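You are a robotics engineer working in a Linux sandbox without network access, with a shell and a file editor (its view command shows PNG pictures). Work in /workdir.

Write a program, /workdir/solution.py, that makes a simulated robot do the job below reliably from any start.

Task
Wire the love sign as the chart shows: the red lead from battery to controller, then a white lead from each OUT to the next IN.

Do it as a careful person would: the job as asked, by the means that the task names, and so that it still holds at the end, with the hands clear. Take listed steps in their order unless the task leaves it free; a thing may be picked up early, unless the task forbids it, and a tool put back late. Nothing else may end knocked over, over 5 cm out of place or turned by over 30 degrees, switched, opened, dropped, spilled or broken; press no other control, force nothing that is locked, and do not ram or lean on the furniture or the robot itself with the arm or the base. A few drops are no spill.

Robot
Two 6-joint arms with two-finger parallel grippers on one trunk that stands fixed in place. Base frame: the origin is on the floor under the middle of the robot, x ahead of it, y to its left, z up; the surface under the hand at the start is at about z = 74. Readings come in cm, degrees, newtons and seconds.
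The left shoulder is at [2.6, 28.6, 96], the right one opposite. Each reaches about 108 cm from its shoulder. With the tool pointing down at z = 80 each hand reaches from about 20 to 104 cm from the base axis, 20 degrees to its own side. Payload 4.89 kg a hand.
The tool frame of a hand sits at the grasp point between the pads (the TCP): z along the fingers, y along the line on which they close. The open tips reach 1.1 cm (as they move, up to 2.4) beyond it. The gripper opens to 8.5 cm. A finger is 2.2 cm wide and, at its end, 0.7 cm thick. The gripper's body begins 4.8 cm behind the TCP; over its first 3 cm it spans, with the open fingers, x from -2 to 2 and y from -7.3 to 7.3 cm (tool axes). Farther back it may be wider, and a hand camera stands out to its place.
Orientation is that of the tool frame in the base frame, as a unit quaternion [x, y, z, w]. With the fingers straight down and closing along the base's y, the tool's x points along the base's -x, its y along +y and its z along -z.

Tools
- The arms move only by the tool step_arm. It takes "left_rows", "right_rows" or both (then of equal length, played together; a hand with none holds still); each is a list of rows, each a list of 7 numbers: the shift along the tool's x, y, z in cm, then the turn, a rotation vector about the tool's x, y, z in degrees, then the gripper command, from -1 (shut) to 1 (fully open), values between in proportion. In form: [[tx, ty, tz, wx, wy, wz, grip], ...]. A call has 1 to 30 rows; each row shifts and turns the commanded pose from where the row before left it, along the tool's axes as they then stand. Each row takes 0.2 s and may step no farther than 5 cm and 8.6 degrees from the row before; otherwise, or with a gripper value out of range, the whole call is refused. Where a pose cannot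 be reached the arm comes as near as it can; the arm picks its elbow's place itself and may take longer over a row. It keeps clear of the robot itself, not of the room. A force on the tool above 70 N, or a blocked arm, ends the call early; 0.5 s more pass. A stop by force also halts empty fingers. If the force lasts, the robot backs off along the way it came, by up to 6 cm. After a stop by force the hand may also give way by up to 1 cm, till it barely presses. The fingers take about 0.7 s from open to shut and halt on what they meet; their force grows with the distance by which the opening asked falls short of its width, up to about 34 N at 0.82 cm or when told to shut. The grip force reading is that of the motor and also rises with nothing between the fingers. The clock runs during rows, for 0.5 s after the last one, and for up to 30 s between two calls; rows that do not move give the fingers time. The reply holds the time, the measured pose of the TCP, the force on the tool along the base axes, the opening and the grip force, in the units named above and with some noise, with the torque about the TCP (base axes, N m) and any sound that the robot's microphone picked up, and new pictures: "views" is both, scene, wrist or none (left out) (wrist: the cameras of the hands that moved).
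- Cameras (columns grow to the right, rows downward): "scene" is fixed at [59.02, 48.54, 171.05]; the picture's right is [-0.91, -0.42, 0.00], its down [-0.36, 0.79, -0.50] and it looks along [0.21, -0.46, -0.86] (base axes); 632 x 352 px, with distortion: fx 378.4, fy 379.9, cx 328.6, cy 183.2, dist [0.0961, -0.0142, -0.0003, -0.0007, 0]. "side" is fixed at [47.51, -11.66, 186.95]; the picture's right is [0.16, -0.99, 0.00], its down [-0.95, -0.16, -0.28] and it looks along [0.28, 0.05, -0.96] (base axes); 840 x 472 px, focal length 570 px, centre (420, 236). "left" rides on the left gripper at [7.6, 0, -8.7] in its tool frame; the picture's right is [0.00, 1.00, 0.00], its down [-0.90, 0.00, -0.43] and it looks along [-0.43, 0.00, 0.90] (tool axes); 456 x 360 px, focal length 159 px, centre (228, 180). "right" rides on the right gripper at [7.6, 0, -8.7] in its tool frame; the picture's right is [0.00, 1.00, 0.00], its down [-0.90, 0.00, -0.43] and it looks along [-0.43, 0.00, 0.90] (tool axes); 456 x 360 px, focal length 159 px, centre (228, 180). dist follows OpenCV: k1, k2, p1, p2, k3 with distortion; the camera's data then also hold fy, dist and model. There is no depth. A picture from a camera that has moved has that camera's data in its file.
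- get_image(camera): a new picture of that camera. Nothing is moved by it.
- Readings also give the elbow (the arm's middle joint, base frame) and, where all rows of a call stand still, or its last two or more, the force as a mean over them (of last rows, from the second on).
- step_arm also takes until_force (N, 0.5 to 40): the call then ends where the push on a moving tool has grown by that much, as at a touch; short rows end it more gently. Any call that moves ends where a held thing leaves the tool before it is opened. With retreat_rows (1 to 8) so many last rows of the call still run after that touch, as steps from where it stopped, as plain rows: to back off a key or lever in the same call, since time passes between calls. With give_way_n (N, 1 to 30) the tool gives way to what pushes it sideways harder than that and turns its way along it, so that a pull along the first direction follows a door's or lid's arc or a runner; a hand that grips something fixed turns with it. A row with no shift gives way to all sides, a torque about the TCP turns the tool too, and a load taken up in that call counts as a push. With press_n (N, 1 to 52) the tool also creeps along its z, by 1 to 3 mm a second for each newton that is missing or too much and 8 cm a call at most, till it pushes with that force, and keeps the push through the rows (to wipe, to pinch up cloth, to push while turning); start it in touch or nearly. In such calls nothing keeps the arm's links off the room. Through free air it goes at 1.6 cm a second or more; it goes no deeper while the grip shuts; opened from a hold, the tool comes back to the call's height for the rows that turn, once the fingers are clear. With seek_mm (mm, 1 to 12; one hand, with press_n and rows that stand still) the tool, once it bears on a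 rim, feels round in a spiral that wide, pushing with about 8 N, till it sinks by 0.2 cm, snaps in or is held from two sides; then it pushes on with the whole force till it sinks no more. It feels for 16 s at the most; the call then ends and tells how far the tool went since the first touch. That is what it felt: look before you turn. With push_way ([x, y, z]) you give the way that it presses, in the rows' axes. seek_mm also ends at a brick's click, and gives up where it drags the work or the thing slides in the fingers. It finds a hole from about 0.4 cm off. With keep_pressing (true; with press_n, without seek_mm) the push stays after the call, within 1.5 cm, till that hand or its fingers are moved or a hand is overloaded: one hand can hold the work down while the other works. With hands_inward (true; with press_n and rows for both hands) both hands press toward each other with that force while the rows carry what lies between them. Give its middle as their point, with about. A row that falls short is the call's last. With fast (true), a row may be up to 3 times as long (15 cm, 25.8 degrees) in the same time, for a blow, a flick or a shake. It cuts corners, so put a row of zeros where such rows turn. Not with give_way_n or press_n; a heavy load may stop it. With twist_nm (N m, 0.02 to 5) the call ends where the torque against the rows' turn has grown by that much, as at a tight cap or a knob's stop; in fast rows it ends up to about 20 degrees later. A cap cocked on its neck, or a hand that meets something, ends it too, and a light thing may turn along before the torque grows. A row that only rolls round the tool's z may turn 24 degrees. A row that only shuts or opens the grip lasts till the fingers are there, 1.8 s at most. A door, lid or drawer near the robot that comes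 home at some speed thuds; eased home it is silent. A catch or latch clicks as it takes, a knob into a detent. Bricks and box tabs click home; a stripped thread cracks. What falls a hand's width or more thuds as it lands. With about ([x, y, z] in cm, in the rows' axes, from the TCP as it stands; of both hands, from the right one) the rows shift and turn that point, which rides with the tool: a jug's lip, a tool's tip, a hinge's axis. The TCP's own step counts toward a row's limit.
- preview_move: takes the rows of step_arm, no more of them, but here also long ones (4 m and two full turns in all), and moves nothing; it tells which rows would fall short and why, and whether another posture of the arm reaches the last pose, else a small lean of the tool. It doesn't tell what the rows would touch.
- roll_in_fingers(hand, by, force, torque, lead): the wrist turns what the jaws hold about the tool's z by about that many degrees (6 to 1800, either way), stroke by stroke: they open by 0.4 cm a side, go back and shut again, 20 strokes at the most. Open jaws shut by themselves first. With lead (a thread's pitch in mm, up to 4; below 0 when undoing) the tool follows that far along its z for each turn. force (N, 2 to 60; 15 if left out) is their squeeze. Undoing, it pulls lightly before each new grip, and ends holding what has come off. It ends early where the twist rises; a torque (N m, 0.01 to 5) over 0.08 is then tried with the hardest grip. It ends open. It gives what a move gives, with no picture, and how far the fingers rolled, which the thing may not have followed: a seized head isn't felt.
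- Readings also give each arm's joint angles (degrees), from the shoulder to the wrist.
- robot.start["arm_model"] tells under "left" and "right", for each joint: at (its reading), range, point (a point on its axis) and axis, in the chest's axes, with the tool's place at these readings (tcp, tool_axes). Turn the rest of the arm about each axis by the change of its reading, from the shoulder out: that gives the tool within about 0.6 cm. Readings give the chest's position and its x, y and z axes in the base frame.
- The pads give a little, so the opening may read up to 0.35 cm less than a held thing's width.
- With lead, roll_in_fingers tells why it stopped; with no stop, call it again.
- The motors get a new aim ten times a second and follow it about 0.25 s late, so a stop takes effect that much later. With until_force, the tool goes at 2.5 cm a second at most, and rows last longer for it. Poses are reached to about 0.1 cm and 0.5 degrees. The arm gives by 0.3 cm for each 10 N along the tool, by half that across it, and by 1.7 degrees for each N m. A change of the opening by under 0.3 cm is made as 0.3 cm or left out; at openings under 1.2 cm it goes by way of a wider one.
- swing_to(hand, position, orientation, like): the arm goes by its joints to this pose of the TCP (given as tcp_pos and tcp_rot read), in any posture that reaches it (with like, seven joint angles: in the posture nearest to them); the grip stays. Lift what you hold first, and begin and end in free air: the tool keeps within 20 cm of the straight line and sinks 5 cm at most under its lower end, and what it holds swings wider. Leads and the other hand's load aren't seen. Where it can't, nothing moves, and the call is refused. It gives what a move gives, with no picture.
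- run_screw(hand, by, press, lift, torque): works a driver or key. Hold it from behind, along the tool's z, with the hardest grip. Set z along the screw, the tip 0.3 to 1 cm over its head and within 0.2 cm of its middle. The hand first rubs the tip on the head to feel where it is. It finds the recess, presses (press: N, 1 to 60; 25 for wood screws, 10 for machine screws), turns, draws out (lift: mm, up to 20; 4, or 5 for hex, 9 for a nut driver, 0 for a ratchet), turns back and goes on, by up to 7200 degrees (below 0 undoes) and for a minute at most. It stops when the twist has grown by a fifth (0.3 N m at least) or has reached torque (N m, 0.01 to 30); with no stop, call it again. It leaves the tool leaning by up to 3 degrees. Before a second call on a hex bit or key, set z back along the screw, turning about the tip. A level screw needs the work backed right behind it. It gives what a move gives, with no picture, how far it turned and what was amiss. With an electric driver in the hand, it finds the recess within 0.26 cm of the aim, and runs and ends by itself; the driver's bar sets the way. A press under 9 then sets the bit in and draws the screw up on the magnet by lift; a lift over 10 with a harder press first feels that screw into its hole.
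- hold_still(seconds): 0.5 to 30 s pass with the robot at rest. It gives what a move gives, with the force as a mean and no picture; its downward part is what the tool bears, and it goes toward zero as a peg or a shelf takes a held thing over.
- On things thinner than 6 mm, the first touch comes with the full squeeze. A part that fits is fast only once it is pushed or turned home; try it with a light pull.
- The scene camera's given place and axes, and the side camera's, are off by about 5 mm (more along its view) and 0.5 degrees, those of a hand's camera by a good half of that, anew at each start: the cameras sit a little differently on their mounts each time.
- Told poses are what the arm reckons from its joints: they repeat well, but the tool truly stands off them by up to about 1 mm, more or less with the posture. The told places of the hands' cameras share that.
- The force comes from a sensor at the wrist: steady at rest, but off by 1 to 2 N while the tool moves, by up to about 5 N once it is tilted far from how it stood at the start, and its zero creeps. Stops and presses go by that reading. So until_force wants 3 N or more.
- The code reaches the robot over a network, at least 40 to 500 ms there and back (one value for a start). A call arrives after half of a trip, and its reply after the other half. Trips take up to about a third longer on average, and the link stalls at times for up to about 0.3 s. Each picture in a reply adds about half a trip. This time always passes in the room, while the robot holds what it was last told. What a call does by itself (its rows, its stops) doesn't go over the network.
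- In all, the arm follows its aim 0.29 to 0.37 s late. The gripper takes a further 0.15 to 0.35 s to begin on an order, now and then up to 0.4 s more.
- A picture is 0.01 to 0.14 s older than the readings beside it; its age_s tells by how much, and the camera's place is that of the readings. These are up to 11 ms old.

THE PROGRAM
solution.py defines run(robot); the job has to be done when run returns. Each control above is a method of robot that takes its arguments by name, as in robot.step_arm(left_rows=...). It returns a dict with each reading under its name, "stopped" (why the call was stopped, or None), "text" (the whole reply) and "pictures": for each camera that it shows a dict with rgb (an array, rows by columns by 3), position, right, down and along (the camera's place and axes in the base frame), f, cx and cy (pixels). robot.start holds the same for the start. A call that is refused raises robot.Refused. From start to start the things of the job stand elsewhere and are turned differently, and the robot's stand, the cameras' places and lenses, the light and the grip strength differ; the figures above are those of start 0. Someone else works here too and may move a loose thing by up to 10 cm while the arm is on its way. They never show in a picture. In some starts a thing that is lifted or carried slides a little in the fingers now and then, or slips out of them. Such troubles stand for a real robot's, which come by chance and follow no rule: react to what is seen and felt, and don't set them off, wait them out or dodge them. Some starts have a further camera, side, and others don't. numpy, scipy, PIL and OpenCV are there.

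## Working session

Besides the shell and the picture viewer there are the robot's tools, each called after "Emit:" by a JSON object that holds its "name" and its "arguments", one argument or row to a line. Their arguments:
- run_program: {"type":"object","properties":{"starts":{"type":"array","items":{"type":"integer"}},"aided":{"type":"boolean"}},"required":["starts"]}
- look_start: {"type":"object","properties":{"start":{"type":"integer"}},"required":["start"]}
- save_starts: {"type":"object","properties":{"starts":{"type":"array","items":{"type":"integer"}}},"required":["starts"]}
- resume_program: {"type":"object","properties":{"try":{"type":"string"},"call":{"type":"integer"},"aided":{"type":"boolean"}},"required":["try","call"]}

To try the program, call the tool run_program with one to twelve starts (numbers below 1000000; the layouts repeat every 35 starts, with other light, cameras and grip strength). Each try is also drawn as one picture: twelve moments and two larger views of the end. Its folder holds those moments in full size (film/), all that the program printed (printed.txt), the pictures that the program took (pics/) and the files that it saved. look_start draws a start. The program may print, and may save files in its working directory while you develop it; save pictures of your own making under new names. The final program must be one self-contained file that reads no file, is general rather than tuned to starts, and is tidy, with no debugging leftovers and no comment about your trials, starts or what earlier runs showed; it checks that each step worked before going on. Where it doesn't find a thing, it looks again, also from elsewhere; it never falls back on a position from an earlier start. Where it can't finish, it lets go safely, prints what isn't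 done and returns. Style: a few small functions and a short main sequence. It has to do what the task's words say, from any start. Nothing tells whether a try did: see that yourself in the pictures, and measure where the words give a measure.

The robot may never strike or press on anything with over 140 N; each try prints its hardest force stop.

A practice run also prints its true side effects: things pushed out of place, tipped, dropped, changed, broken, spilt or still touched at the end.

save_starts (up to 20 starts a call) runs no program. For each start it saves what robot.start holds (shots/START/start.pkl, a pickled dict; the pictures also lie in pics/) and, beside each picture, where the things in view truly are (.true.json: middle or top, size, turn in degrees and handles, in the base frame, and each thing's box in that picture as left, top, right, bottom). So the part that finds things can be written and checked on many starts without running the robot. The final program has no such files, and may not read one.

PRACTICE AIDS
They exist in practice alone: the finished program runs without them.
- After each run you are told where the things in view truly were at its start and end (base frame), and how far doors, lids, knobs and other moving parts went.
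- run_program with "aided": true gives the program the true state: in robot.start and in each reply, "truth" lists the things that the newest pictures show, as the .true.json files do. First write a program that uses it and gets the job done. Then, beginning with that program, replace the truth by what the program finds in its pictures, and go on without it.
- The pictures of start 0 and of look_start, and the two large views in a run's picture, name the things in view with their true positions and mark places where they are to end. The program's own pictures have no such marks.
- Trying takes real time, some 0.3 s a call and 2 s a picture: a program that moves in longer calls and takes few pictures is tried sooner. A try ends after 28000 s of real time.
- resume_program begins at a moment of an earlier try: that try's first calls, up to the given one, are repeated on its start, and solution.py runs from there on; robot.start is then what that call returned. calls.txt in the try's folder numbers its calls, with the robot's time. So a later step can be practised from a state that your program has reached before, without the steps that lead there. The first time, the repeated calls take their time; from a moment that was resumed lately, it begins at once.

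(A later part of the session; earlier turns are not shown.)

```bash
cd /workdir && sed -n 1,430p src/sol.py
```

```text
"""Wire the love sign: the red lead from battery to controller, then a white lead from each OUT to the next IN.

The hand cameras find the sockets, the plugs and the run of each cord. A lead is lifted by one plug, laid out
straight and clicked into an OUT; its cord is then followed to the other plug, which is clicked into the next IN.
Lengths are in cm, angles in degrees, forces in newtons.
"""
from collections import namedtuple
from functools import partial
from itertools import product

import cv2
import numpy as np
from scipy.optimize import least_squares
from scipy.spatial.transform import Rotation

# The sign and its leads.
BOXES = ("battery", "controller", "l", "o", "v", "e")
NOMINAL_TABLE = 74.0
BOX_WIDTH, BOX_HEIGHT, LETTER_SETBACK, LETTER_HEIGHT = 11.8, 5.2, 6.0, 24.0
SOCKET_HEIGHT, SOCKET_PITCH, RING_RADIUS = 2.2, 6.5, 1.0
PLUG_RADIUS, PLUG_HALF, PIN_LENGTH, PLUG_TAIL, HOME_DEPTH = 0.7, 1.5, 1.0, 2.5, 2.1
CORD_RADIUS, CORD_LENGTH, LOOP_DEPTH = 0.22, 25.0, 17.0

# The arms; the gripper's and the hand camera's corners are in tool axes, from the point between the fingertips.
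ARM_LENGTH, ARM_OFFSET, WRIST_LINK, WRIST_TO_TCP = 79.5, 13.3, 10.0, 24.2
FULL_OPENING, NARROW_OPENING, GRIP_DEPTH = 8.5, 2.4, 1.85
FINGER_OUTLINE = ((2.0, 0.6), (2.4, -4.0), (4.0, -4.4), (4.6, -5.6))
GRIPPER_CORNERS = np.array([(x, side * y, z) for x in (-1.3, 1.3) for side in (-1, 1) for y, z in FINGER_OUTLINE]
                           + [(10.5, -2.5, -10.0), (10.5, 2.5, -10.0)])

# Handling; a grip is the range of openings that it may read.
PLUG_GRIP, CORD_GRIP = (1.15, 1.6), (0.1, 0.43)
LEAN, HOLD_BACK, PLUG_SAG = 5.0, 0.35, 0.12
HANG_HEIGHT, LANDING_DISTANCE = 34.0, 24.7
ATTEMPTS = 14

# Looking; a view of a socket is the hand's place in front of it, to its left and above it, and the hand's lean.
CLOSE_VIEWS = ((4.5, -5.5, 5.0, LEAN), (4.5, 5.5, 5.0, LEAN), (5.5, -3.5, 6.0, 30.0))
WIDE_VIEWS = ((15.0, -5.0, 9.0, 30.0), (15.0, 9.0, 9.0, 30.0), (15.0, -14.0, 9.0, 30.0))
CLOSE_RANGE, PIXEL, CORD_STEP = 26.0, 0.125, 0.5
UP = np.array([0.0, 0.0, 1.0])

Plug = namedtuple("Plug", "point yaw score")
Ring = namedtuple("Ring", "point red pixel outline")
Lead = namedtuple("Lead", "plug path far clutter")
Hold = namedtuple("Hold", "hand point yaw roll back lead")


class Setback(Exception):
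    """A step did not work."""


def heading(yaw):
    yaw = np.radians(yaw)
    return np.stack([np.cos(yaw), np.sin(yaw), 0 * yaw], -1)


def bearing(vector):
    return np.degrees(np.arctan2(vector[..., 1], vector[..., 0]))


def wrap(angle):
    return (angle + 180.0) % 360.0 - 180.0


def gap(a, b):
    return np.linalg.norm((a - b)[..., :2], axis=-1)


def placed(offsets, point, yaw):
    """Points given as (ahead, left) of a place on the table, in the base frame."""
    return point + offsets[..., :1] * heading(yaw) + offsets[..., 1:2] * heading(yaw + 90.0)


def lattice(ahead, left):
    return np.array(list(product(ahead, left)), float)


# ---------------------------------------------------------------- seeing

class Camera:
    """A hand camera's picture, with its pose corrected by the mount's error."""

    def __init__(self, picture, mount):
        axes = np.array([picture["right"], picture["down"], picture["along"]], float)
        self.picture, self.rgb = picture, picture["rgb"]
        self.position = np.asarray(picture["position"], float) + mount[:3] @ axes
        self.axes = Rotation.from_rotvec(mount[3:], degrees=True).as_matrix() @ axes
        self.f, self.centre = picture["f"], np.array([picture["cx"], picture["cy"]]) - 0.5

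    def project(self, points):
        local = (points - self.position) @ self.axes.T
        return self.centre + self.f * local[..., :2] / np.maximum(local[..., 2:], 1e-3)

    def meet(self, pixels, point, normal):
        rays = ((pixels - self.centre) / self.f) @ self.axes[:2] + self.axes[2]
        return self.position + rays * ((point - self.position) @ normal / (rays @ normal))[..., None]


def on_face(camera, outline, point, facing):
    """An outline in a picture as it lies on an upright face through a point: to the left and up."""
    edge = camera.meet(outline, point, heading(facing))
    return np.c_[edge @ heading(facing + 90.0), edge[:, 2]].astype(np.float32)


def ring_centre(camera, outline, level, facing):
    """The middle of an outline, if it is a circle of a socket ring's size on an upright face."""
    rough = camera.meet(outline.mean(0), level * UP, UP)
    if not 0 < (rough - camera.position) @ camera.axes[2] < 60:
        return None
    flat = on_face(camera, outline, rough, facing)
    middle, sizes, _ = cv2.fitEllipse(flat)
    if min(sizes) < 1.6 * RING_RADIUS or max(sizes) > 2.6 * RING_RADIUS:
        return None
    if abs(cv2.contourArea(flat) / (np.pi * sizes[0] * sizes[1] / 4) - 1) > 0.03:
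        return None
    return (rough @ heading(facing)) * heading(facing) + middle[0] * heading(facing + 90.0) + middle[1] * UP


def ring_skew(camera, ring, facing):
    """How far a ring's face is turned: the turn at which its outline comes out roundest."""
    turns = np.arange(-40.0, 41.0)
    sizes = np.array([cv2.fitEllipse(on_face(camera, ring.outline, ring.point, facing + turn))[1] for turn in turns])
    return turns[(sizes.max(1) / sizes.min(1)).argmin()]


def find_rings(camera, level, facing=0.0):
    """The empty sockets in a picture: bright rings with a dark hole, at the given height."""
    zoom, found, outlines, rings = 3, [], [], []
    bright = cv2.resize(camera.rgb[..., 0], None, fx=zoom, fy=zoom, interpolation=cv2.INTER_CUBIC)
    for threshold in range(55, 200, 15):
        contours, tree = cv2.findContours((bright > threshold).astype(np.uint8), cv2.RETR_CCOMP, cv2.CHAIN_APPROX_NONE)
        for contour, (_, _, child, parent) in zip(contours, tree[0] if contours else []):
            if parent >= 0 or child < 0 or not 30 < len(contour) < 500:
                continue
            if not 0.02 < cv2.contourArea(contours[child]) / cv2.contourArea(contour) < 0.2:
                continue
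            outline = (contour[:, 0] + 0.5) / zoom - 0.5
            centre = ring_centre(camera, outline, level, facing)
            if centre is not None:
                u, v = np.round(0.65 * outline + 0.35 * outline.mean(0)).astype(int).T
                colour = np.median(camera.rgb[v, u], 0)
                found.append([*camera.project(centre), colour[1] < 0.7 * colour[0], len(outlines)])
                outlines.append(outline)
    found = np.array(found)
    while len(found):
        same = gap(found, found[0]) < 3
        pixel, red = np.median(found[same, :2], 0), found[same, 2].mean() > 0.5
        outline = outlines[int(found[same][same.sum() // 2, 3])]
        rings.append(Ring(camera.meet(pixel, level * UP, UP), red, pixel, outline))
        found = found[~same]
    return rings


class Row:
    """The line of the boxes' front faces, with the sockets in order from the battery's OUT on."""

    def __init__(self, sockets):
        self.sockets = np.array(sockets)
        self.clicked, self.askew = np.zeros((2, len(sockets)), bool)
        inner = self.sockets[1:-1]
        self.facing = np.median([bearing(a - b) for a, b in zip(inner, inner[4:])]) - 90.0
        self.inward, self.left = heading(self.facing), heading(self.facing + 90.0)
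        self.face = np.median(inner @ self.inward)
        self.level = np.median(inner[:, 2])
        self.table = self.level - SOCKET_HEIGHT

    def depth(self, points):
        return self.face - points @ self.inward

    def beside(self, points, margin):
        reach = (BOX_WIDTH + SOCKET_PITCH) / 2 + margin
        along = points @ self.left
        return (along < self.sockets[0] @ self.left + reach) & (along > self.sockets[-1] @ self.left - reach)

    def pinches(self, points):
        """Which points of a cord may lie under a box."""
        return (self.depth(points) < 0.5) & self.beside(points, 0.0)

    def hides(self, points, eye):
        share = self.depth(eye) / np.maximum(self.depth(eye) - self.depth(points), 1e-3)
        crossing = eye + (points - eye) * share[..., None]
        return (self.depth(points) < 0.1) & (self.beside(points, 0.5) | self.beside(crossing, 0.5))

    def seat(self, index):
        return self.sockets[index] - PLUG_HALF * self.inward

    def locate(self, camera, index):
        """Take a socket's place from its ring, and from close by also how its box stands; false if it is not seen."""
        for ring in (ring for turn in (0, 20, -20) for ring in find_rings(camera, self.level, self.facing + turn)):
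            nearest = np.abs((self.sockets - ring.point) @ self.left).argmin()
            if nearest == index and gap(ring.point, self.sockets[index]) < 12.0:
                self.sockets[index] = ring.point
                self.askew[index] |= self.depth(ring.point) > 0.8
                if np.linalg.norm(ring.point - camera.position) < CLOSE_RANGE:
                    self.askew[index] = self.depth(ring.point) > 0.6 or abs(ring_skew(camera, ring, self.facing)) > 5
                return True
        return False

    def seated(self, plug):
        aside = np.abs((self.sockets[self.clicked] - plug.point) @ self.left)
        return self.depth(plug.point) < 3.0 and abs(wrap(plug.yaw - self.facing)) < 45 and np.any(aside < 1.8)

    def among_loops(self, points):
        """Which points lie where the finished leads run."""
        middles = self.sockets.reshape(-1, 2, 3).mean(1)[self.clicked[::2] & self.clicked[1::2]]
        aside = np.abs((points[..., None, :] - middles) @ self.left)
        return np.any(aside < 5.0, -1) & (self.depth(points) < LOOP_DEPTH)

    def blocks(self, points):
        depth, height = self.depth(points), points[..., 2] - self.table
        inside = (depth < 0.3) & (height < BOX_HEIGHT + 0.3) | (depth < -LETTER_SETBACK) & (height < LETTER_HEIGHT)
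        return bool(np.any(inside & self.beside(points, 1.0)))


class Map:
    """The table seen from above: how strongly each spot looks like a red or a white lead."""

    def __init__(self, cameras, row, height=0.5):
        middle = row.sockets.mean(0)
        self.corner = np.array([middle[0] - 38.0, middle[1] - 72.0, row.table + height])
        spots = self.corner + PIXEL * np.moveaxis(np.mgrid[:int(52 / PIXEL), :int(144 / PIXEL), :1][..., 0], 0, -1)
        nearest = np.full(spots.shape[:2], np.inf)
        self.layers = {red: np.zeros(spots.shape[:2], np.float32) for red in (True, False)}
        for camera in cameras:
            pixels = camera.project(spots).astype(np.float32)
            above_fingers = (pixels > 0).all(-1) & (pixels < [camera.rgb.shape[1] - 1, camera.centre[1] + 12]).all(-1)
            distance = np.linalg.norm(spots - camera.position, axis=-1)
            better = above_fingers & ~row.hides(spots, camera.position) & (distance < nearest)
            nearest[better] = distance[better]
            view = cv2.remap(camera.rgb, pixels, None, cv2.INTER_CUBIC, borderMode=cv2.BORDER_REPLICATE)
            for red, layer in self.contrast(view).items():
                self.layers[red][better] = layer[better]

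    @staticmethod
    def contrast(view):
        ground = cv2.medianBlur(view, int(5.5 / PIXEL) | 1).astype(np.float32) + 1
        view = cv2.GaussianBlur(view.astype(np.float32), None, 0.6) + 1
        disc = cv2.getStructuringElement(cv2.MORPH_ELLIPSE, (int(3.0 / PIXEL) | 1,) * 2)
        grey = np.maximum(ground[..., 1], cv2.morphologyEx(view[..., 1], cv2.MORPH_OPEN, disc))
        red = ground[..., 1] / ground[..., 0] - view[..., 1] / view[..., 0]
        return {True: np.clip((red - 0.06) / 0.25, 0, 1), False: np.clip((view[..., 1] / grey - 1.05) / 0.22, 0, 1)}

    def pixels(self, points):
        return ((points - self.corner)[..., 1::-1] / PIXEL).astype(np.float32)

    def sample(self, layer, points):
        pixels = self.pixels(points)
        values = cv2.remap(layer, pixels.reshape(-1, *pixels.shape[-2:]), None, cv2.INTER_LINEAR)
        return values.reshape(pixels.shape[:-1])

    def lead(self, plug, path, far):
        """A lead, with a way to look up where all the others lie."""
        others, body = np.maximum(*self.layers.values()), lattice((-PLUG_HALF, PLUG_HALF), (0.0,))
        for points, width in [(path, 1.0)] + [(placed(body, end.point, end.yaw), 2.0) for end in (plug, far) if end]:
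            cv2.polylines(others, [self.pixels(points).round().astype(np.int32)], False, 0, int(width / PIXEL))
        return Lead(plug, path, far, partial(self.sample, others))

    def fit_plug(self, layer, point, yaw):
        """Slide and turn the outline of a plug until it lies best on the layer."""
        spots = lattice(np.arange(-3.6, 3.7, 0.15), np.arange(-1.125, 1.2, 0.15))
        ahead, aside = spots[:, 0], np.abs(spots[:, 1])
        body = (np.abs(ahead) < PLUG_HALF) & (aside < PLUG_RADIUS)
        tail = (ahead < -PLUG_HALF) & (aside < np.where(ahead > -PLUG_TAIL, 0.3, CORD_RADIUS))
        pin = (ahead > PLUG_HALF) & (ahead < PLUG_HALF + PIN_LENGTH + 0.2) & (aside < 0.4)
        weights = np.where(body | tail, 1.0, np.where(pin, 0.0, np.where(np.abs(ahead) > 2.4, -0.3, -0.7)))
        weights /= weights[weights > 0].sum()
        moves = np.array(list(product((0, -1, 1), repeat=3)), float)
        for size in (0.3, 0.3, 0.2, 0.2, 0.1, 0.1, 0.05, 0.05, 0.025):
            points, yaws = placed(size * moves, point, yaw), yaw + 30 * size * moves[:, 2]
            scores = self.sample(layer, placed(spots, points[:, None], yaws[:, None])) @ weights
            point, yaw = points[scores.argmax()], yaws[scores.argmax()]
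        return Plug(point, wrap(yaw), scores.max())

    def plugs(self, red):
        layer = self.layers[red]
        disc = cv2.getStructuringElement(cv2.MORPH_ELLIPSE, (int(1.3 / PIXEL) | 1,) * 2).astype(np.float32)
        solid = cv2.GaussianBlur(cv2.filter2D(layer, -1, disc / disc.sum()), None, 0.4 / PIXEL)
        peaks = np.argwhere((solid > 0.55) & (solid == cv2.dilate(solid, disc.astype(np.uint8))))
        fits = [self.fit_plug(layer, self.corner + PIXEL * np.r_[peak, 0], yaw)
                for peak in peaks for yaw in np.arange(0.0, 360.0, 60.0)]
        plugs = []
        for fit in sorted(fits, key=lambda fit: -fit.score):
            if fit.score > 0.62 and all(gap(fit.point, plug.point) > 1.3 for plug in plugs):
                plugs.append(fit)
        return plugs

    def trace(self, red, start, ends):
        """Follow the cord from one plug; gives its path and which of the other plugs it runs into, if any."""
        layer = cv2.GaussianBlur(self.layers[red], None, 0.1 / PIXEL)
        paths = (start.point - PLUG_TAIL * heading(start.yaw))[None, None]
        yaws, costs = np.array([start.yaw + 180.0]), np.zeros(1)
        turns = np.array([0.0, -5.0, 5.0, -11.0, 11.0, -18.0, 18.0])
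        options = []
        for count in range(1, int(1.15 * CORD_LENGTH / CORD_STEP)):
            yaws = (yaws[:, None] + turns).ravel()
            points = np.repeat(paths[:, -1], len(turns), 0) + CORD_STEP * heading(yaws)
            strength = self.sample(layer, points)
            costs = (costs[:, None] + (turns / 25) ** 2).ravel() + (1 - strength) ** 2
            order = np.argsort(costs)
            keys = np.round(points[order, :2] / 0.3) @ [1e6, 1e3] + np.round(yaws[order] % 360 / 10)
            keep = order[np.sort(np.unique(keys, return_index=True)[1])[:500]]
            paths = np.concatenate([paths[keep // len(turns)], points[keep, None]], 1)
            yaws, costs = yaws[keep], costs[keep]
            if count == int(0.94 * CORD_LENGTH / CORD_STEP):
                visible = np.flatnonzero(self.sample(layer, paths[0]) > 0.4).max(initial=0)
                options.append((costs[0] + 5.0, paths[0, :visible + 1], None))
            for end in ends:
                miss = gap(paths[:, -1], end.point - PLUG_TAIL * heading(end.yaw))
                total = costs + (miss / 0.4) ** 2 + (wrap(yaws - end.yaw) / 25) ** 2
                total += ((count * CORD_STEP - CORD_LENGTH) / 1.5) ** 2
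                options.append((total.min(), paths[total.argmin()], end))
        return min(options, key=lambda option: option[0])[1:]

    def follow(self, red, start, plugs):
        """Trace a cord, but believe only in a far plug whose own cord leads back."""
        end = start
        while True:
            plugs = [plug for plug in plugs if plug is not end]
            path, end = self.trace(red, start, plugs)
            if end is None or self.trace(red, end, [start] + [plug for plug in plugs if plug is not end])[1] is start:
                return path, end


def calibrate(pictures, level):
    """The camera mount's error and the sockets' height that agree best with the rings in all the pictures."""
    rings, sights = [], []
    for number, picture in enumerate(pictures):
        camera = Camera(picture, np.zeros(6))
        for ring in find_rings(camera, level):
            if np.linalg.norm(ring.point - camera.position) < 32:
                same = [i for i, known in enumerate(rings) if gap(known.point, ring.point) < 2.5] or [len(rings)]
                rings += [ring] * (same[0] == len(rings))
                sights.append((number, same[0], ring.pixel))
    if len(sights) < len(rings) + 6:
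        raise Setback("too few sockets are in sight")

    def misses(values):
        cameras, points = [Camera(picture, values[:6]) for picture in pictures], values[7:].reshape(-1, 3)
        pixels = [cameras[number].project(points[i]) - pixel for number, i, pixel in sights]
        return np.r_[np.ravel(pixels) / 0.25, values[:6] / 0.27, (points[:, 2] - values[6]) / 0.01]

    values = least_squares(misses, np.r_[np.zeros(6), level, np.ravel([r.point for r in rings])], loss="soft_l1").x
    return values[:6], values[6]


# ---------------------------------------------------------------- moving

class Hand:
    """One arm, steered by the point between its fingertips and the tool's yaw, forward lean and sideways roll."""

    def __init__(self, robot, side):
        self.robot, self.side, self.reply = robot, side, robot.start
        self.sign = 1.0 if side == "left" else -1.0
        self.base = np.add(robot.start["chest position"], robot.start["arm_model"][side]["point"][0])
        self.home = self.base + [44.0, 13.0 * self.sign, 6.0]
        self.yaw, self.lean, self.roll, self.mount = 0.0, 0.0, 0.0, np.zeros(6)
        self.opening, self.widths, self.sounds = FULL_OPENING, None, ""

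    def read(self, name):
        return np.array(self.reply[f"{self.side}_{name}"], float)

    @property
    def rotation(self):
        return Rotation.from_quat(self.read("tcp_rot"))

    @property
    def point(self):
        return self.read("tcp_pos") + self.rotation.apply(GRIP_DEPTH * UP)

    @property
    def clicked(self):
        return self.sounds.rfind("snap") > self.sounds.rfind("pop")

    def arm_plane(self, wrist):
        return bearing(wrist - self.base) + self.sign * np.degrees(np.arcsin(ARM_OFFSET / gap(wrist, self.base)))

    def posture(self, point, yaw, lean=LEAN, roll=0.0):
        """The tool's rotation at a pose, and how far it had to be tipped for the arm to reach."""
        tips = np.arange(0.0, 46.0)
        rotations = (Rotation.from_rotvec(tips[:, None] * heading(self.arm_plane(point) - 90.0), degrees=True)
                     * Rotation.from_euler("ZXY", [yaw, roll, 180.0 - lean], degrees=True))
        fingers = rotations.apply(UP)
        wrists = point - (WRIST_TO_TCP + GRIP_DEPTH) * fingers
        links = np.cross(fingers, heading(self.arm_plane(wrists) + 90.0))
        spans = wrists - WRIST_LINK * links / np.linalg.norm(links, axis=1, keepdims=True) - self.base
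        least = np.maximum(np.linalg.norm(spans, axis=1), np.hypot(ARM_LENGTH, ARM_OFFSET)).argmin()
        return rotations[least], tips[least]

    def reaches(self, point, yaw, roll=0.0):
        return self.posture(point, yaw, LEAN, roll)[1] == 0 and abs(wrap(yaw - self.arm_plane(point))) < 165

    def within_reach(self, point):
        """The point itself, or the nearest one toward the shoulder that the tipped hand can get to."""
        while self.posture(point, self.yaw)[1] > 35:
            point = point + heading(bearing(self.base - point))
        return point

    def rows_to(self, frames):
        position, rotation, rows = self.read("tcp_pos"), self.rotation, []
        for point, goal in frames:
            shift = point - goal.apply(GRIP_DEPTH * UP) - position
            turn = (rotation.inv() * goal).as_rotvec(degrees=True)
            count = int(max(np.linalg.norm(shift) / 4.9, np.linalg.norm(turn) / 8.4)) + 1
            for _ in range(count):
                rows.append([*rotation.inv().apply(shift / count), *turn / count])
                rotation = rotation * Rotation.from_rotvec(turn / count, degrees=True)
            position = position + shift
        return rows

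    def send(self, rows, **options):
        rows = [[*map(float, row), 2 * self.opening / FULL_OPENING - 1] for row in rows]
        for first in range(0, len(rows), 30):
            self.reply = self.robot.step_arm(**{f"{self.side}_rows": rows[first:first + 30]}, **options)
            self.sounds += str(self.reply.get("heard"))
            if self.reply["stopped"]:
                break

    def move(self, points, yaw=None, lean=LEAN, roll=0.0, pace=4.0, **options):
        """Go through the points, turning the tool on the way to the first; true unless stopped."""
        points, frames = np.atleast_2d(points), []
        plane = self.arm_plane(points[0])
        yaw = self.yaw if yaw is None else plane + wrap(yaw - plane)
        poses = [np.r_[self.point, self.yaw, self.lean, self.roll]]
        poses += [np.r_[point, yaw, lean, roll] for point in points]
        for a, b in zip(poses, poses[1:]):
            count = int(max(np.linalg.norm((b - a)[:3]) / pace, np.linalg.norm((b - a)[3:]) / 7.5)) + 1
            frames += [(pose[:3], self.posture(pose[:3], *pose[3:])[0]) for pose in np.linspace(a, b, count + 1)[1:]]
        self.send(self.rows_to(frames) + [np.zeros(6)], **options)
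        self.yaw, self.lean, self.roll = yaw, lean, roll
```

```bash
cd /workdir && sed -n 430,860p src/sol.py
```

```text
        self.yaw, self.lean, self.roll = yaw, lean, roll
        return not self.reply["stopped"]

    def go(self, points, *angles, **options):
        if not self.move(points, *angles, **options):
            raise Setback(f"the {self.side} arm was stopped ({self.reply['stopped']})")

    def press(self, way, force, pivot, dip):
        """Push along a level way while dipping the held thing's nose about a point."""
        inverse = self.rotation.inv()
        self.send([[0.0, 0.0, 0.0, 0.0, dip / 3, 0.0]] * 3 + [np.zeros(6)] * 2, press_n=force,
                  push_way=inverse.apply(way).tolist(), about=inverse.apply(pivot - self.read("tcp_pos")).tolist())

    def shut(self, widths):
        self.opening, self.widths, self.sounds = 0.0, widths, ""
        self.send([np.zeros(6)])
        self.check_grip()

    def check_grip(self):
        if not self.widths[0] < self.read("grip_width") < self.widths[1]:
            raise Setback("the fingers do not hold the lead")

    def carry(self, points, yaw=None, pace=2.0, **options):
        self.go(points, yaw, pace=pace, **options)
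        self.check_grip()

    def let_go(self):
        self.opening = NARROW_OPENING
        self.send([np.zeros(6)])
        self.move(self.point + 7.0 * UP)

    def put_down(self, row):
        if self.read("grip_width") > CORD_GRIP[0]:
            point = self.point + max(0.0, row.depth(self.point) - 24.0) * row.inward
            self.move([point, np.r_[point[:2], row.table + PLUG_RADIUS + 0.2]], pace=0.5, until_force=5.0)
        self.let_go()

    def look(self):
        return Camera(self.robot.get_image(camera=self.side)["pictures"][self.side], self.mount)

    def look_from(self, point, yaw, lean):
        self.go(point, yaw, lean)
        return self.look()

    @property
    def parked(self):
        return gap(self.point, self.home) < 1.0

    def park(self):
        if not self.parked:
            self.move(np.r_[self.point[:2], max(self.point[2], self.home[2] - 14.0)], lean=self.lean)
            self.move(self.home, 0.0)


class Cell:
    """Both hands and what is known of the sign."""

    def __init__(self, robot):
        self.robot, self.hands = robot, [Hand(robot, "left"), Hand(robot, "right")]
        self.row, self.surveyed, self.tried, self.sidestep = None, [], [], 0.0

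    def use(self, hand):
        for other in self.hands:
            if other is not hand:
                other.park()
        return hand

    def nearest(self, point):
        return self.use(min(self.hands, key=lambda hand: gap(hand.base, point)))


# ---------------------------------------------------------------- the sign

def merged(rings):
    """One ring for each socket, from left to right; of two sights of a socket the earlier counts."""
    kept = []
    for ring in rings:
        if all(gap(ring.point, other.point) > 3.0 for other in kept):
            kept.append(ring)
    return sorted(kept, key=lambda ring: -ring.point[1])


def study_sockets(hand, sidestep):
    """Find the sockets on this hand's side and use them to calibrate its camera."""
    level = NOMINAL_TABLE + SOCKET_HEIGHT
    for ahead, aside in product((63.0, 53.0), (12.0, 28.0, -4.0)):
        rings = merged(find_rings(hand.look_from([ahead, aside * hand.sign, level + 14.0], 0.0, 45.0), level))
        if len(rings) >= 5:
            break
    else:
        raise Setback("the sockets are not in sight")
    middle = min((ring.point for ring in rings[1:-1]), key=lambda point: abs(point[1] - 14.0 * hand.sign))
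    views = [((-11, 0, 8.5), 0, 45), ((-8.5, 7, 5.5), -55, 30), ((-8.5, -7, 5.5), 55, 30), ((-6.5, 0, 6), 0, 15),
             ((-6.5, 9 * hand.sign, 6), 0, 25), ((-18, 16 * hand.sign, 10), 0, 45)]
    pictures = [hand.look_from(middle + [0, sidestep, 0] + offset, yaw, lean).picture for offset, yaw, lean in views]
    hand.mount, level = calibrate(pictures[:-1], level)
    cameras = [Camera(picture, hand.mount) for picture in pictures]
    return [(np.linalg.norm(ring.point - camera.position), ring)
            for camera in cameras for ring in find_rings(camera, level)]


def find_row(cell):
    sights = [sight for hand in cell.hands for sight in study_sockets(cell.use(hand), cell.sidestep)]
    rings = merged(ring for _, ring in sorted(sights, key=lambda sight: sight[0]))
    if [ring.red for ring in rings] != [True] * 2 + [False] * 8:
        raise Setback("the two red and eight white sockets are not all in sight")
    cell.row = Row([ring.point for ring in rings])
    return True


def find_socket(hand, row, index, views):
    """Look at an empty socket from one place after another until it is seen, and note where it is."""
    for back, aside, height, lean in views:
        place = row.sockets[index] - back * row.inward + aside * row.left + height * UP
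        if row.locate(hand.look_from(place, row.facing, lean), index):
            return True
    return False


def back_box(cell, index):
    """Slide a socket's box square against the rail, which has to hold it against the plug."""
    row = cell.row
    middle = row.sockets[index] + (-1) ** index * SOCKET_PITCH / 2 * row.left + 0.8 * UP
    hand = cell.nearest(middle)
    hand.opening = 7.0
    hand.go([middle - 5.5 * row.inward + 8.0 * UP, middle - 5.5 * row.inward], row.facing, 15.0)
    for _ in range(6):
        hand.move(middle + (row.depth(middle) - 0.6) * row.inward, lean=15.0, pace=0.3, until_force=20.0)
        if row.depth(hand.point) < 1.15:
            break
    row.sockets[index] += (hand.point - middle) @ row.inward * row.inward + 1.0 * row.inward
    hand.move(hand.point - 2.0 * row.inward + 1.0 * UP, lean=15.0)
    hand.opening = NARROW_OPENING
    hand.go(hand.point + 4.0 * UP, lean=15.0)
    if not find_socket(hand, row, index, CLOSE_VIEWS) or row.askew[index]:
        raise Setback("a box does not stand against the rail")
    return True


# ---------------------------------------------------------------- choosing

def view_table(cell, point):
    row = cell.row
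    place = point + (row.depth(point) - 13.5) * row.inward + cell.sidestep * row.left
    return cell.nearest(place).look_from(np.r_[place[:2], row.table + 22.0], row.facing, 10.0)


def survey(cell, red):
    """The leads of one colour that lie loose, once for each of their plugs."""
    row = cell.row
    places = np.linspace(row.sockets[0] + 13.0 * row.left, row.sockets[-1] - 13.0 * row.left, 5)
    if cell.hands[0].parked:
        places = places[::-1]
    table = Map([view_table(cell, place) for place in places], row)
    cell.surveyed = [plug for plug in table.plugs(red) if not row.seated(plug)]
    return [table.lead(plug, *table.follow(red, plug, cell.surveyed)) for plug in cell.surveyed]


def plugged_leads(cell, camera, sockets):
    """The leads in some sockets, each with its free plug if it has one; plugs that lie as surveyed are not theirs."""
    row, table, red = cell.row, Map([camera], cell.row), sockets[0] < 2
    tails = camera.meet(camera.project(row.seat(sockets) - PLUG_TAIL * row.inward), table.corner, UP)
    ends = [Plug(tail + PLUG_TAIL * row.inward, row.facing, 1.0) for tail in tails]
    loose = [plug for plug in table.plugs(red)
             if not row.seated(plug) and not any(unmoved(plug, old) for old in cell.surveyed)]
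    traces = [table.follow(red, end, ends + loose) for end in ends]
    return [table.lead(next((plug for plug in loose if plug is found), None), path[::-1], end)
            for end, (path, found) in zip(ends, traces)]


def unmoved(plug, old):
    return gap(plug.point, old.point) < 1.0 and abs(wrap(plug.yaw - old.yaw)) < 25


def grip_point(plug):
    return plug.point - HOLD_BACK * heading(plug.yaw)


def can_grip(hand, row, point, yaw, roll=0.0):
    """Whether the hand reaches there and keeps clear of the boxes and letters."""
    rotation, _ = hand.posture(point, yaw, LEAN, roll)
    return hand.reaches(point, yaw, roll) and not row.blocks(point + rotation.apply(GRIPPER_CORNERS))


def takers_for(cell, index):
    """The hands that reach a socket."""
    seat = cell.row.seat(index) - HOLD_BACK * cell.row.inward
    return [hand for hand in cell.hands if hand.reaches(seat, cell.row.facing)] or [cell.nearest(seat)]


def holds_on(cell, lead):
    """The ways to grip a lead: by its plug, with the hand upright or rolled, or by the cord some way back from it."""
    places = [(lead.path[i], bearing(lead.path[i - 2] - lead.path[i + 2]), 0.0, PLUG_TAIL + i * CORD_STEP)
              for i in range(3, len(lead.path) - 12, 2)]
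    if lead.plug:
        places += [(grip_point(lead.plug), lead.plug.yaw, roll, 0.0) for roll in (0.0, 10.0, -10.0)]
    for hand, (point, yaw, roll, back) in product(cell.hands, places):
        point = np.r_[point[:2], cell.row.table + PLUG_RADIUS]
        if can_grip(hand, cell.row, point, yaw, roll):
            yield Hold(hand, point, yaw, roll, back, lead)


def hold_cost(cell, index, hold):
    """Prefer a plug in the open, in reach of the socket's hand, near any pinch of its cord, on the leftmost lead."""
    row, between_fingers = cell.row, lattice(np.arange(-1.25, 1.3, 0.125), np.arange(-2.0, 2.1, 0.25))
    crowding = np.mean(hold.lead.clutter(placed(between_fingers, hold.point, hold.yaw)) > 0.5)
    return (700 * crowding + 120 * (hold.back > 0) + 3 * hold.back + 40 * (hold.hand not in takers_for(cell, index))
            + 5 * abs(hold.roll) + 100 * (hold.lead.far is None) + 80 * row.among_loops(hold.point)
            + 150 * sum(gap(hold.point, point) < 2.0 for point in cell.tried) + 6 * row.pinches(hold.lead.path).argmax()
            - 3 * hold.lead.path.mean(0) @ row.left + 0.2 * gap(hold.point, hold.hand.base))


def place_costs(cell, index, lead, places):
    """For some (point, yaw) places of a lead's plug, best first, how hard it would be to take it there for a socket."""
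    row, takers = cell.row, takers_for(cell, index)
    spots = lattice(np.arange(-16.0, 3.1, 0.25), np.arange(-5.0, 5.1, 0.25))
    weights = np.where(spots[:, 0] < -3.0, 0.3 * np.exp(-(spots[:, 1] / 2.0) ** 2), np.exp(-(spots[:, 1] / 3.5) ** 2))
    costs = 2.5 * np.arange(len(places))
    for number, (point, yaw) in enumerate(places):
        point = np.r_[point[:2], row.table + PLUG_RADIUS]
        costs[number] += 1400 * np.average(lead.clutter(placed(spots, point, yaw)), weights=weights)
        for nearby in placed(lattice((0.0,), (-2.5, 2.5)), point, yaw):
            costs[number] += 120 * (not any(can_grip(hand, row, nearby, yaw) for hand in takers))
    return costs


def best_hold(cell, index, leads, extra_costs):
    options = [(hold_cost(cell, index, hold) + extra, hold)
               for lead, extra in zip(leads, extra_costs) for hold in holds_on(cell, lead)]
    if not options:
        raise Setback("no lead lies where it can be taken")
    return min(options, key=lambda option: option[0])[1]


# ---------------------------------------------------------------- handling

def take(cell, hold, red):
    """Grip a lead, a plug only after a closer look; gives how far above their nominal height the fingers shut."""
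    row, hand, point, yaw = cell.row, cell.use(hold.hand), hold.point, hold.yaw
    cell.tried.append(point)
    hand.opening = NARROW_OPENING
    hand.go(point + 8.5 * UP, yaw)
    if hold.back == 0:
        table = Map([hand.look()], row, PLUG_RADIUS)
        plug = table.fit_plug(table.layers[red], hold.lead.plug.point, yaw)
        point, yaw = np.r_[grip_point(plug)[:2], point[2]], plug.yaw
        if plug.score < 0.3 or gap(point, hold.point) > 1.2:
            raise Setback("the plug is no longer where it was")
    angles = yaw, 0.0 if hold.back else LEAN, hold.roll
    hand.go([point + 3.0 * UP, point + 1.4 * UP], *angles)
    hand.move(point - 0.5 * UP, *angles, pace=0.15, until_force=4.0)
    if hold.back == 0 and hold.roll == 0:
        hand.go(hand.point + 0.08 * UP)
    hand.shut(CORD_GRIP if hold.back else PLUG_GRIP)
    return hand.point[2] - point[2]


def hoist(hold, row):
    """Lift the held lead until it hangs free, and stop if it snags; from under a box it is drawn straight up."""
    hand, pinched = hold.hand, hold.lead.path[row.pinches(hold.lead.path)]
    low = hand.point + 3.0 * UP
    clear = low - max(0.0, 9.0 - row.depth(low)) * row.inward
    if len(pinched):
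        above = pinched[0] + (row.depth(pinched[0]) - 2.5) * row.inward + 7.0 * UP
        clear = above if can_grip(hand, row, above, hand.yaw) else clear
    hand.carry([low, clear])
    hand.carry(hand.within_reach(np.r_[clear[:2], row.table + HANG_HEIGHT]), pace=0.5, until_force=6.0)


def lay(hold, row, end, yaw):
    """Lift the held lead clear, then lay it out straight behind the fingers, which end at the given place."""
    hand = hold.hand
    hoist(hold, row)
    heights = np.arange(28.0, end[2] - row.table, -2.0)
    path = [np.r_[(end - 24.0 * (height / 28.0) ** 2 * heading(yaw))[:2], row.table + height] for height in heights]
    hand.carry(np.r_[path[0][:2], row.table + HANG_HEIGHT], yaw)
    hand.robot.hold_still(seconds=2.0)
    hand.carry(path + [end])


def push_in(hand, row):
    travel = row.depth(hand.point) - PLUG_HALF - HOLD_BACK
    hand.move(hand.point + (travel + 1.2) * row.inward, pace=0.15, until_force=22.0)


def push_home(hand, row, index, rise):
    """Push the held plug into a socket, rocking it if it sticks; lets go and is true only once it has clicked."""
    if not find_socket(hand, row, index, CLOSE_VIEWS) or row.askew[index]:
        return False
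    ready = row.seat(index) - (HOLD_BACK + PIN_LENGTH + 0.8) * row.inward + (rise + PLUG_SAG) * UP
    hand.carry(ready + 1.5 * UP, row.facing)
    for lift in (0.0, 0.25, -0.25):
        hand.carry(ready + lift * UP)
        hand.go(ready + lift * UP)
        push_in(hand, row)
        for dip in (0.0, 3.0, 3.0, -9.0):
            if not hand.clicked:
                hand.press(row.inward, 24.0, hand.point + (HOLD_BACK + PLUG_HALF + PIN_LENGTH / 2) * row.inward, dip)
        if hand.clicked:
            row.clicked[index] = True
            hand.let_go()
            return True
    hand.go([ready, ready - 3.0 * row.inward + 3.0 * UP], pace=1.0)
    return False


def plug_first(cell, index):
    """Plug a loose lead into an OUT socket with its other end laid ready, or else lay it where that can be done."""
    row, leads = cell.row, survey(cell, index < 2)
    end, yaws = row.sockets[index] - 5.5 * row.inward + 3.0 * UP, row.facing + np.array([65, 70, 60, 75, 80, 57, 85])
    landings = [(end - LANDING_DISTANCE * heading(yaw - 2.5), yaw + 193.0) for yaw in yaws]
    landing_costs = partial(place_costs, cell, index + 1, places=landings)
    hold = best_hold(cell, index, leads, [landing_costs(lead).min() for lead in leads])
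    hand, rise = hold.hand, take(cell, hold, index < 2)
    if hold.back == 0 and hand in takers_for(cell, index):
        lay(hold, row, end, yaws[landing_costs(hold.lead).argmin()])
        if push_home(hand, row, index, rise):
            return
    yaw = row.facing - 90.0 * hand.sign
    places = [((row.face - depth) * row.inward + ahead * heading(yaw), yaw)
              for ahead, depth in product((4, 0, 8), (19, 17, 21, 15, 12))]
    point = places[place_costs(cell, index, hold.lead, places).argmin()][0] - hold.back * heading(yaw)
    lay(hold, row, np.r_[point[:2], hold.point[2] + rise + 0.1], yaw)
    hand.let_go()


def plug_second(cell, index, lead):
    """Plug in the free end of a lead that is plugged in next door, or else move it to where that can be done."""
    row, hold = cell.row, best_hold(cell, index, [lead], [0.0])
    hand, rise = hold.hand, take(cell, hold, index < 2)
    hand.carry(hand.point + 4.0 * UP + 1.5 * heading(bearing(row.sockets[index] - hand.point)))
    if hold.back == 0 and hand in takers_for(cell, index) and push_home(hand, row, index, rise):
        return
    anchor, side = row.sockets[index ^ 1] - 5.5 * row.inward, (-1) ** index
    yaws = row.facing + side * np.array([115, 125, 105, 135, 100, 145, 160])
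    places = [(anchor + distance * heading(yaw), yaw - 15.0 * side) for distance, yaw in product((21.0, 17.0), yaws)]
    point, yaw = places[place_costs(cell, index, lead, places).argmin()]
    point = np.r_[(point - hold.back * heading(yaw))[:2], hold.point[2] + rise + 0.1]
    hand.carry([point + 4.0 * UP, point], yaw)
    hand.let_go()


def correct(cell, index, plug, pull):
    """Grip a plug that sits in a socket, and either pull it out and lay it down or push it back to the rail."""
    row, hand = cell.row, cell.use(takers_for(cell, index)[0])
    point = np.r_[grip_point(plug)[:2], row.level]
    hand.opening = NARROW_OPENING
    hand.go([point + 6.0 * UP, point], row.facing)
    hand.shut(PLUG_GRIP)
    if pull:
        down = np.r_[(point - 8.0 * row.inward)[:2], row.table + PLUG_RADIUS + 0.2]
        hand.carry([point - 3.0 * row.inward, down], pace=1.0)
    else:
        push_in(hand, row)
    hand.let_go()


def plug_in_socket(cell, camera, index):
    """The plug that sits in a socket; none if the socket is seen to be empty."""
    row, raised = cell.row, Map([camera], cell.row, SOCKET_HEIGHT)
    starts = [row.seat(index) - back * row.inward for back in (0.0, 2.0, 4.0)]
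    fits = [raised.fit_plug(raised.layers[index < 2], start, row.facing) for start in starts]
    plug = next((fit for fit in fits if fit.score > 0.6 and abs(wrap(fit.yaw - row.facing)) < 25), None)
    expected = plug and row.clicked[index]
    if expected and row.depth(plug.point) < HOME_DEPTH:
        return plug
    views = WIDE_VIEWS if expected else WIDE_VIEWS + CLOSE_VIEWS
    if row.locate(camera, index) or find_socket(cell.nearest(row.sockets[index]), row, index, views):
        row.clicked[index] = False
        return None
    if not plug:
        raise Setback("a socket is not in sight")
    return plug


def advance(cell, out):
    """Look at an OUT and the IN after it and do the next thing that they need; true once a lead joins them."""
    row, camera = cell.row, view_table(cell, cell.row.sockets[out + 1] - 5.0 * cell.row.left)
    plugs = {index: plug_in_socket(cell, camera, index) for index in (out, out + 1)}
    filled = [index for index in plugs if plugs[index]]
    astray = [index for index in filled if not row.clicked[index] or row.depth(plugs[index].point) >= HOME_DEPTH]
    askew = [index for index in plugs if index not in filled and row.askew[index]]
    if astray:
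        correct(cell, astray[0], plugs[astray[0]], pull=not row.clicked[astray[0]])
    elif askew:
        back_box(cell, askew[0])
    elif not filled:
        plug_first(cell, out)
    elif len(filled) == 1:
        plug_second(cell, filled[0] ^ 1, *plugged_leads(cell, camera, filled))
    elif any(lead.plug for lead in plugged_leads(cell, camera, filled)):
        correct(cell, out + 1, plugs[out + 1], pull=True)
    else:
        return True
    return False


def persist(step, cell, *arguments):
    """Repeat a step until it reports success; after a setback, put down what is held and look from elsewhere."""
    cell.tried, cell.sidestep = [], 0.0
    for attempt in range(ATTEMPTS):
        try:
            if step(cell, *arguments):
                return True
        except (Setback, cell.robot.Refused) as setback:
            print("Trying again:", setback)
            cell.sidestep = (4.0, -4.0, 0.0)[attempt % 3]
            for hand in cell.hands:
                if hand.opening == 0.0:
                    hand.put_down(cell.row)
    return False


def run(robot):
    cell, links = Cell(robot), range(len(BOXES) - 1)
    wired = [False for _ in links]
    if persist(find_row, cell):
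        for end_socket in (2 * len(links) - 1, 0):
            persist(back_box, cell, end_socket)
        for link in [*links, *links]:  # the second round checks every lead again and mends what came loose
            if link == 0 or wired[0]:
                wired[link] = persist(advance, cell, 2 * link)
    for hand in cell.hands:
        hand.park()
    for link in links:
        if not wired[link]:
            print(f"Not done: the lead from {BOXES[link]} to {BOXES[link + 1]}")
```

```bash
cd /workdir && sed -n 150,373p runs/035_start21000/log.txt
```

```text
     in 7 [ 84.98 -26.39  76.32]
[446 c219] plug_first  6
     map10 (72.92,-49.30,-78,s0.92) (64.44,-44.18,-106,s0.77)
     costs plug(72.92,-49.30,-78,s0.92) [46 10 78  8 10 80 15]
     costs plug(64.44,-44.18,-106,s0.77) [34 65 19 79 57 22 35]
[464 c231] take  hold(right 64.53,-43.85,-106 back 0.0 roll 0) False
     send right [ 64.39 -43.99  74.63] F [0.2 0.1 0.2] w 2.45 touch 
     send right [ 64.36 -44.    74.72] F [ 0.4  0.3 -0.9] w 1.4  
     -> take -0.10
     costs plug(64.44,-44.18,-106,s0.77) [34 65 19 79 57 22 35]
[481 c239] lay hold(right 64.53,-43.85,-106 back 0.0 roll 0)  [ 79.54 -19.98  79.32] 60.08
[481 c239] hoist hold(right 64.53,-43.85,-106 back 0.0 roll 0) 
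     send right [ 64.42 -43.91 108.34] F [ 0.  -0.5 -1.3] w 1.36  
[511 c246] push_home right  6 -0.10
     socket 6 [ 85.07 -19.94  76.32] True looks 1
     send right [ 83.4  -19.84  76.24] F [-0.7  0.2 -0.7] w 1.36 touch snap
     send right [ 83.4  -19.84  76.24] F [-0.3  0.2 -0.8] w 2.45  
     -> push_home True
     -> advance False
[526 c254] advance  6
     in 6 plug(83.27,-19.97,1,s0.87)
     in 7 [ 84.99 -26.39  76.32]
     map11 (66.46,-20.07,100,s0.91) (72.96,-49.72,-78,s0.81) (66.01,-40.75,-110,s0.67)
[528 c256] plug_second  7 
[528 c256] take  hold(right 66.13,-40.42,-110 back 0.0 roll 0) False
     send right [ 66.01 -40.3   74.63] F [-0.3  0.1  0.4] w 2.45 touch 
     send right [ 66.02 -40.29  74.75] F [-0.4  0.2 -0.7] w 1.4  
     -> take -0.07
[542 c263] push_home right  7 -0.07
     socket 7 [ 85.02 -26.36  76.32] True looks 1
     send right [ 83.28 -26.31  76.36] F [-1.3 -0.3 -2.5] w 1.4 touch snap
     send right [ 83.32 -26.38  76.38] F [-0.6  0.2 -0.8] w 2.45  
     -> push_home True
     -> advance False
[557 c271] advance  6
     in 6 plug(83.27,-19.97,1,s0.86)
     in 7 plug(83.27,-26.44,0,s0.92)
     map12 (66.45,-20.15,100,s0.91)
     -> advance True
[559 c273] advance  8
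     in 8 [ 85.09 -32.94  76.32]
     in 9 [ 85.1  -40.61  76.32]
[562 c275] plug_first  8
     map13 (72.95,-49.29,-77,s0.92) (66.52,-20.42,100,s0.72)
     costs plug(72.95,-49.29,-77,s0.92) [ 0  2  5  8 10 12 15]
     costs plug(66.52,-20.42,100,s0.72) [ 0  2  5  8 10 12 15]
[580 c287] take  hold(right 66.59,-20.76,100 back 0.0 roll 0) False
     send right [ 66.51 -20.49  74.65] F [ 0.7 -0.7  0.8] w 2.45 touch 
     send right [ 66.51 -20.46  74.76] F [ 0.  -0.1 -0.1] w 1.4  
     -> take -0.06
     costs plug(66.52,-20.42,100,s0.72) [ 0  2  5  8 10 12 15]
[596 c295] lay hold(right 66.59,-20.76,100 back 0.0 roll 0)  [ 79.59 -32.94  79.32] 65.08
[596 c295] hoist hold(right 66.59,-20.76,100 back 0.0 roll 0) 
     send right [ 66.53 -20.75 108.3 ] F [ 0.2 -0.7 -1. ] w 1.4  
[625 c302] push_home right  8 -0.06
     socket 8 [ 85.06 -32.93  76.32] True looks 1
     send right [ 83.16 -32.84  76.38] F [-2.5  2.1 -1.1] w 1.4 touch snap
     send right [ 83.18 -32.97  76.37] F [ 0.2  0.2 -1.4] w 2.45  
     -> push_home True
     -> advance False
[640 c310] advance  8
     in 8 plug(83.26,-32.98,2,s0.87)
     in 9 [ 85.04 -40.61  76.32]
     map14
[642 c312] plug_second  9 
[642 c312] take  hold(right 72.43,-43.64,-114 back 4.0 roll 0) False
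     send right [ 72.44 -43.63  74.53] F [ 0.1 -0.6  0.2] w 2.45 touch 
     send right [ 72.45 -43.63  74.56] F [0.3 0.1 0.2] w 0.32  
     -> take -0.26
     costs None [34 18 13  8 10 12 15 34 37 25 30 28 30 33]
     send right [ 66.91 -44.22  74.77] F [ 0.3 -0.6 -0.5] w 2.42  
     -> advance False
[661 c320] advance  8
     socket 8 [ 85.06 -32.93  76.32] False looks 6
Trying again: a socket is not in sight
[678 c334] advance  8
     socket 8 [ 85.06 -32.93  76.32] False looks 6
Trying again: a socket is not in sight
[692 c348] advance  8
     socket 8 [ 85.06 -32.93  76.32] False looks 6
Trying again: a socket is not in sight
[707 c362] advance  8
     socket 8 [ 85.06 -32.93  76.32] False looks 6
Trying again: a socket is not in sight
[721 c376] advance  8
     socket 8 [ 85.06 -32.93  76.32] False looks 6
Trying again: a socket is not in sight
[736 c390] advance  8
     socket 8 [ 85.06 -32.93  76.32] False looks 6
Trying again: a socket is not in sight
[750 c404] advance  8
     socket 8 [ 85.06 -32.93  76.32] False looks 6
Trying again: a socket is not in sight
[765 c418] advance  8
     socket 8 [ 85.06 -32.93  76.32] False looks 6
Trying again: a socket is not in sight
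[780 c432] advance  8
     socket 8 [ 85.06 -32.93  76.32] False looks 6
Trying again: a socket is not in sight
[794 c446] advance  8
     socket 8 [ 85.06 -32.93  76.32] False looks 6
Trying again: a socket is not in sight
[809 c460] advance  8
     socket 8 [ 85.06 -32.93  76.32] False looks 6
Trying again: a socket is not in sight
[823 c474] advance  8
     socket 8 [ 85.06 -32.93  76.32] False looks 6
Trying again: a socket is not in sight
[838 c488] advance  0
     in 0 plug(83.17,19.48,-1,s0.82)
     in 1 plug(83.16,12.39,-1,s0.83)
     map15
     -> advance True
[846 c492] advance  2
     in 2 plug(83.18,5.95,2,s0.90)
     in 3 plug(83.16,-0.57,-1,s0.92)
     map16
     -> advance True
[856 c496] advance  4
     in 4 plug(83.29,-7.01,1,s0.88)
     in 5 plug(83.27,-13.47,1,s0.91)
     map17 (82.59,-36.17,5,s0.75)
     -> advance True
[858 c498] advance  6
     in 6 plug(83.27,-19.97,1,s0.88)
     socket 7 [ 85.02 -26.36  76.32] False looks 6
Trying again: a socket is not in sight
[873 c512] advance  6
     in 6 plug(83.27,-19.99,1,s0.89)
     socket 7 [ 85.02 -26.36  76.32] False looks 6
Trying again: a socket is not in sight
[888 c526] advance  6
     in 6 plug(83.27,-20.02,1,s0.84)
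     socket 7 [ 85.02 -26.36  76.32] False looks 6
Trying again: a socket is not in sight
[905 c540] advance  6
     in 6 plug(83.27,-19.97,1,s0.89)
     socket 7 [ 85.02 -26.36  76.32] False looks 6
Trying again: a socket is not in sight
[922 c554] advance  6
     in 6 plug(83.27,-19.97,1,s0.89)
     socket 7 [ 85.02 -26.36  76.32] False looks 6
Trying again: a socket is not in sight
[939 c568] advance  6
     in 6 plug(83.27,-19.99,1,s0.83)
     socket 7 [ 85.02 -26.36  76.32] False looks 6
Trying again: a socket is not in sight
[954 c582] advance  6
     in 6 plug(83.27,-19.94,1,s0.89)
     socket 7 [ 85.02 -26.36  76.32] False looks 6
Trying again: a socket is not in sight
[969 c596] advance  6
     in 6 plug(83.27,-19.97,1,s0.89)
     socket 7 [ 85.02 -26.36  76.32] False looks 6
Trying again: a socket is not in sight
[984 c610] advance  6
     in 6 plug(83.27,-19.99,1,s0.84)
     socket 7 [ 85.02 -26.36  76.32] False looks 6
Trying again: a socket is not in sight
[1000 c624] advance  6
     in 6 plug(83.29,-19.97,1,s0.87)
     socket 7 [ 85.02 -26.36  76.32] False looks 6
Trying again: a socket is not in sight
[1014 c638] advance  6
     in 6 plug(83.27,-19.97,1,s0.89)
     socket 7 [ 85.02 -26.36  76.32] False looks 6
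Trying again: a socket is not in sight
[1029 c652] advance  6
     in 6 plug(83.27,-20.02,1,s0.84)
     socket 7 [ 85.02 -26.36  76.32] False looks 6
Trying again: a socket is not in sight
[1044 c666] advance  6
     in 6 plug(83.27,-19.97,1,s0.87)
     socket 7 [ 85.02 -26.36  76.32] False looks 6
Trying again: a socket is not in sight
[1058 c680] advance  6
     in 6 plug(83.27,-19.97,1,s0.89)
     socket 7 [ 85.02 -26.36  76.32] False looks 6
Trying again: a socket is not in sight
[1074 c694] advance  8
     socket 8 [ 85.06 -32.93  76.32] False looks 6
Trying again: a socket is not in sight
[1089 c708] advance  8
     socket 8 [ 85.06 -32.93  76.32] False looks 6
Trying again: a socket is not in sight
[1106 c722] advance  8
     socket 8 [ 85.06 -32.93  76.32] False looks 6
Trying again: a socket is not in sight
[1120 c736] advance  8
     socket 8 [ 85.06 -32.93  76.32] False looks 6
Trying again: a socket is not in sight
[1135 c750] advance  8
     socket 8 [ 85.06 -32.93  76.32] False looks 6
Trying again: a socket is not in sight
[1150 c764] advance  8
     socket 8 [ 85.06 -32.93  76.32] False looks 6
Trying again: a socket is not in sight
[1164 c778] advance  8
     socket 8 [ 85.06 -32.93  76.32] False looks 6
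Trying again: a socket is not in sight
[1179 c792] advance  8
     socket 8 [ 85.06 -32.93  76.32] False looks 6
Trying again: a socket is not in sight
[1194 c806] advance  8
     socket 8 [ 85.06 -32.93  76.32] False looks 6
Trying again: a socket is not in sight
[1210 c820] advance  8
     socket 8 [ 85.06 -32.93  76.32] False looks 6
Trying again: a socket is not in sight
[1226 c834] advance  8
     socket 8 [ 85.06 -32.93  76.32] False looks 6
Trying again: a socket is not in sight
[1242 c848] advance  8
     socket 8 [ 85.06 -32.93  76.32] False looks 6
Trying again: a socket is not in sight
[1257 c862] advance  8
     socket 8 [ 85.06 -32.93  76.32] False looks 6
Trying again: a socket is not in sight
[1272 c876] advance  8
     socket 8 [ 85.06 -32.93  76.32] False looks 6
Trying again: a socket is not in sight
Not done: the lead from o to v
Not done: the lead from v to e
END sim 1291 s real 660 s calls 892
```

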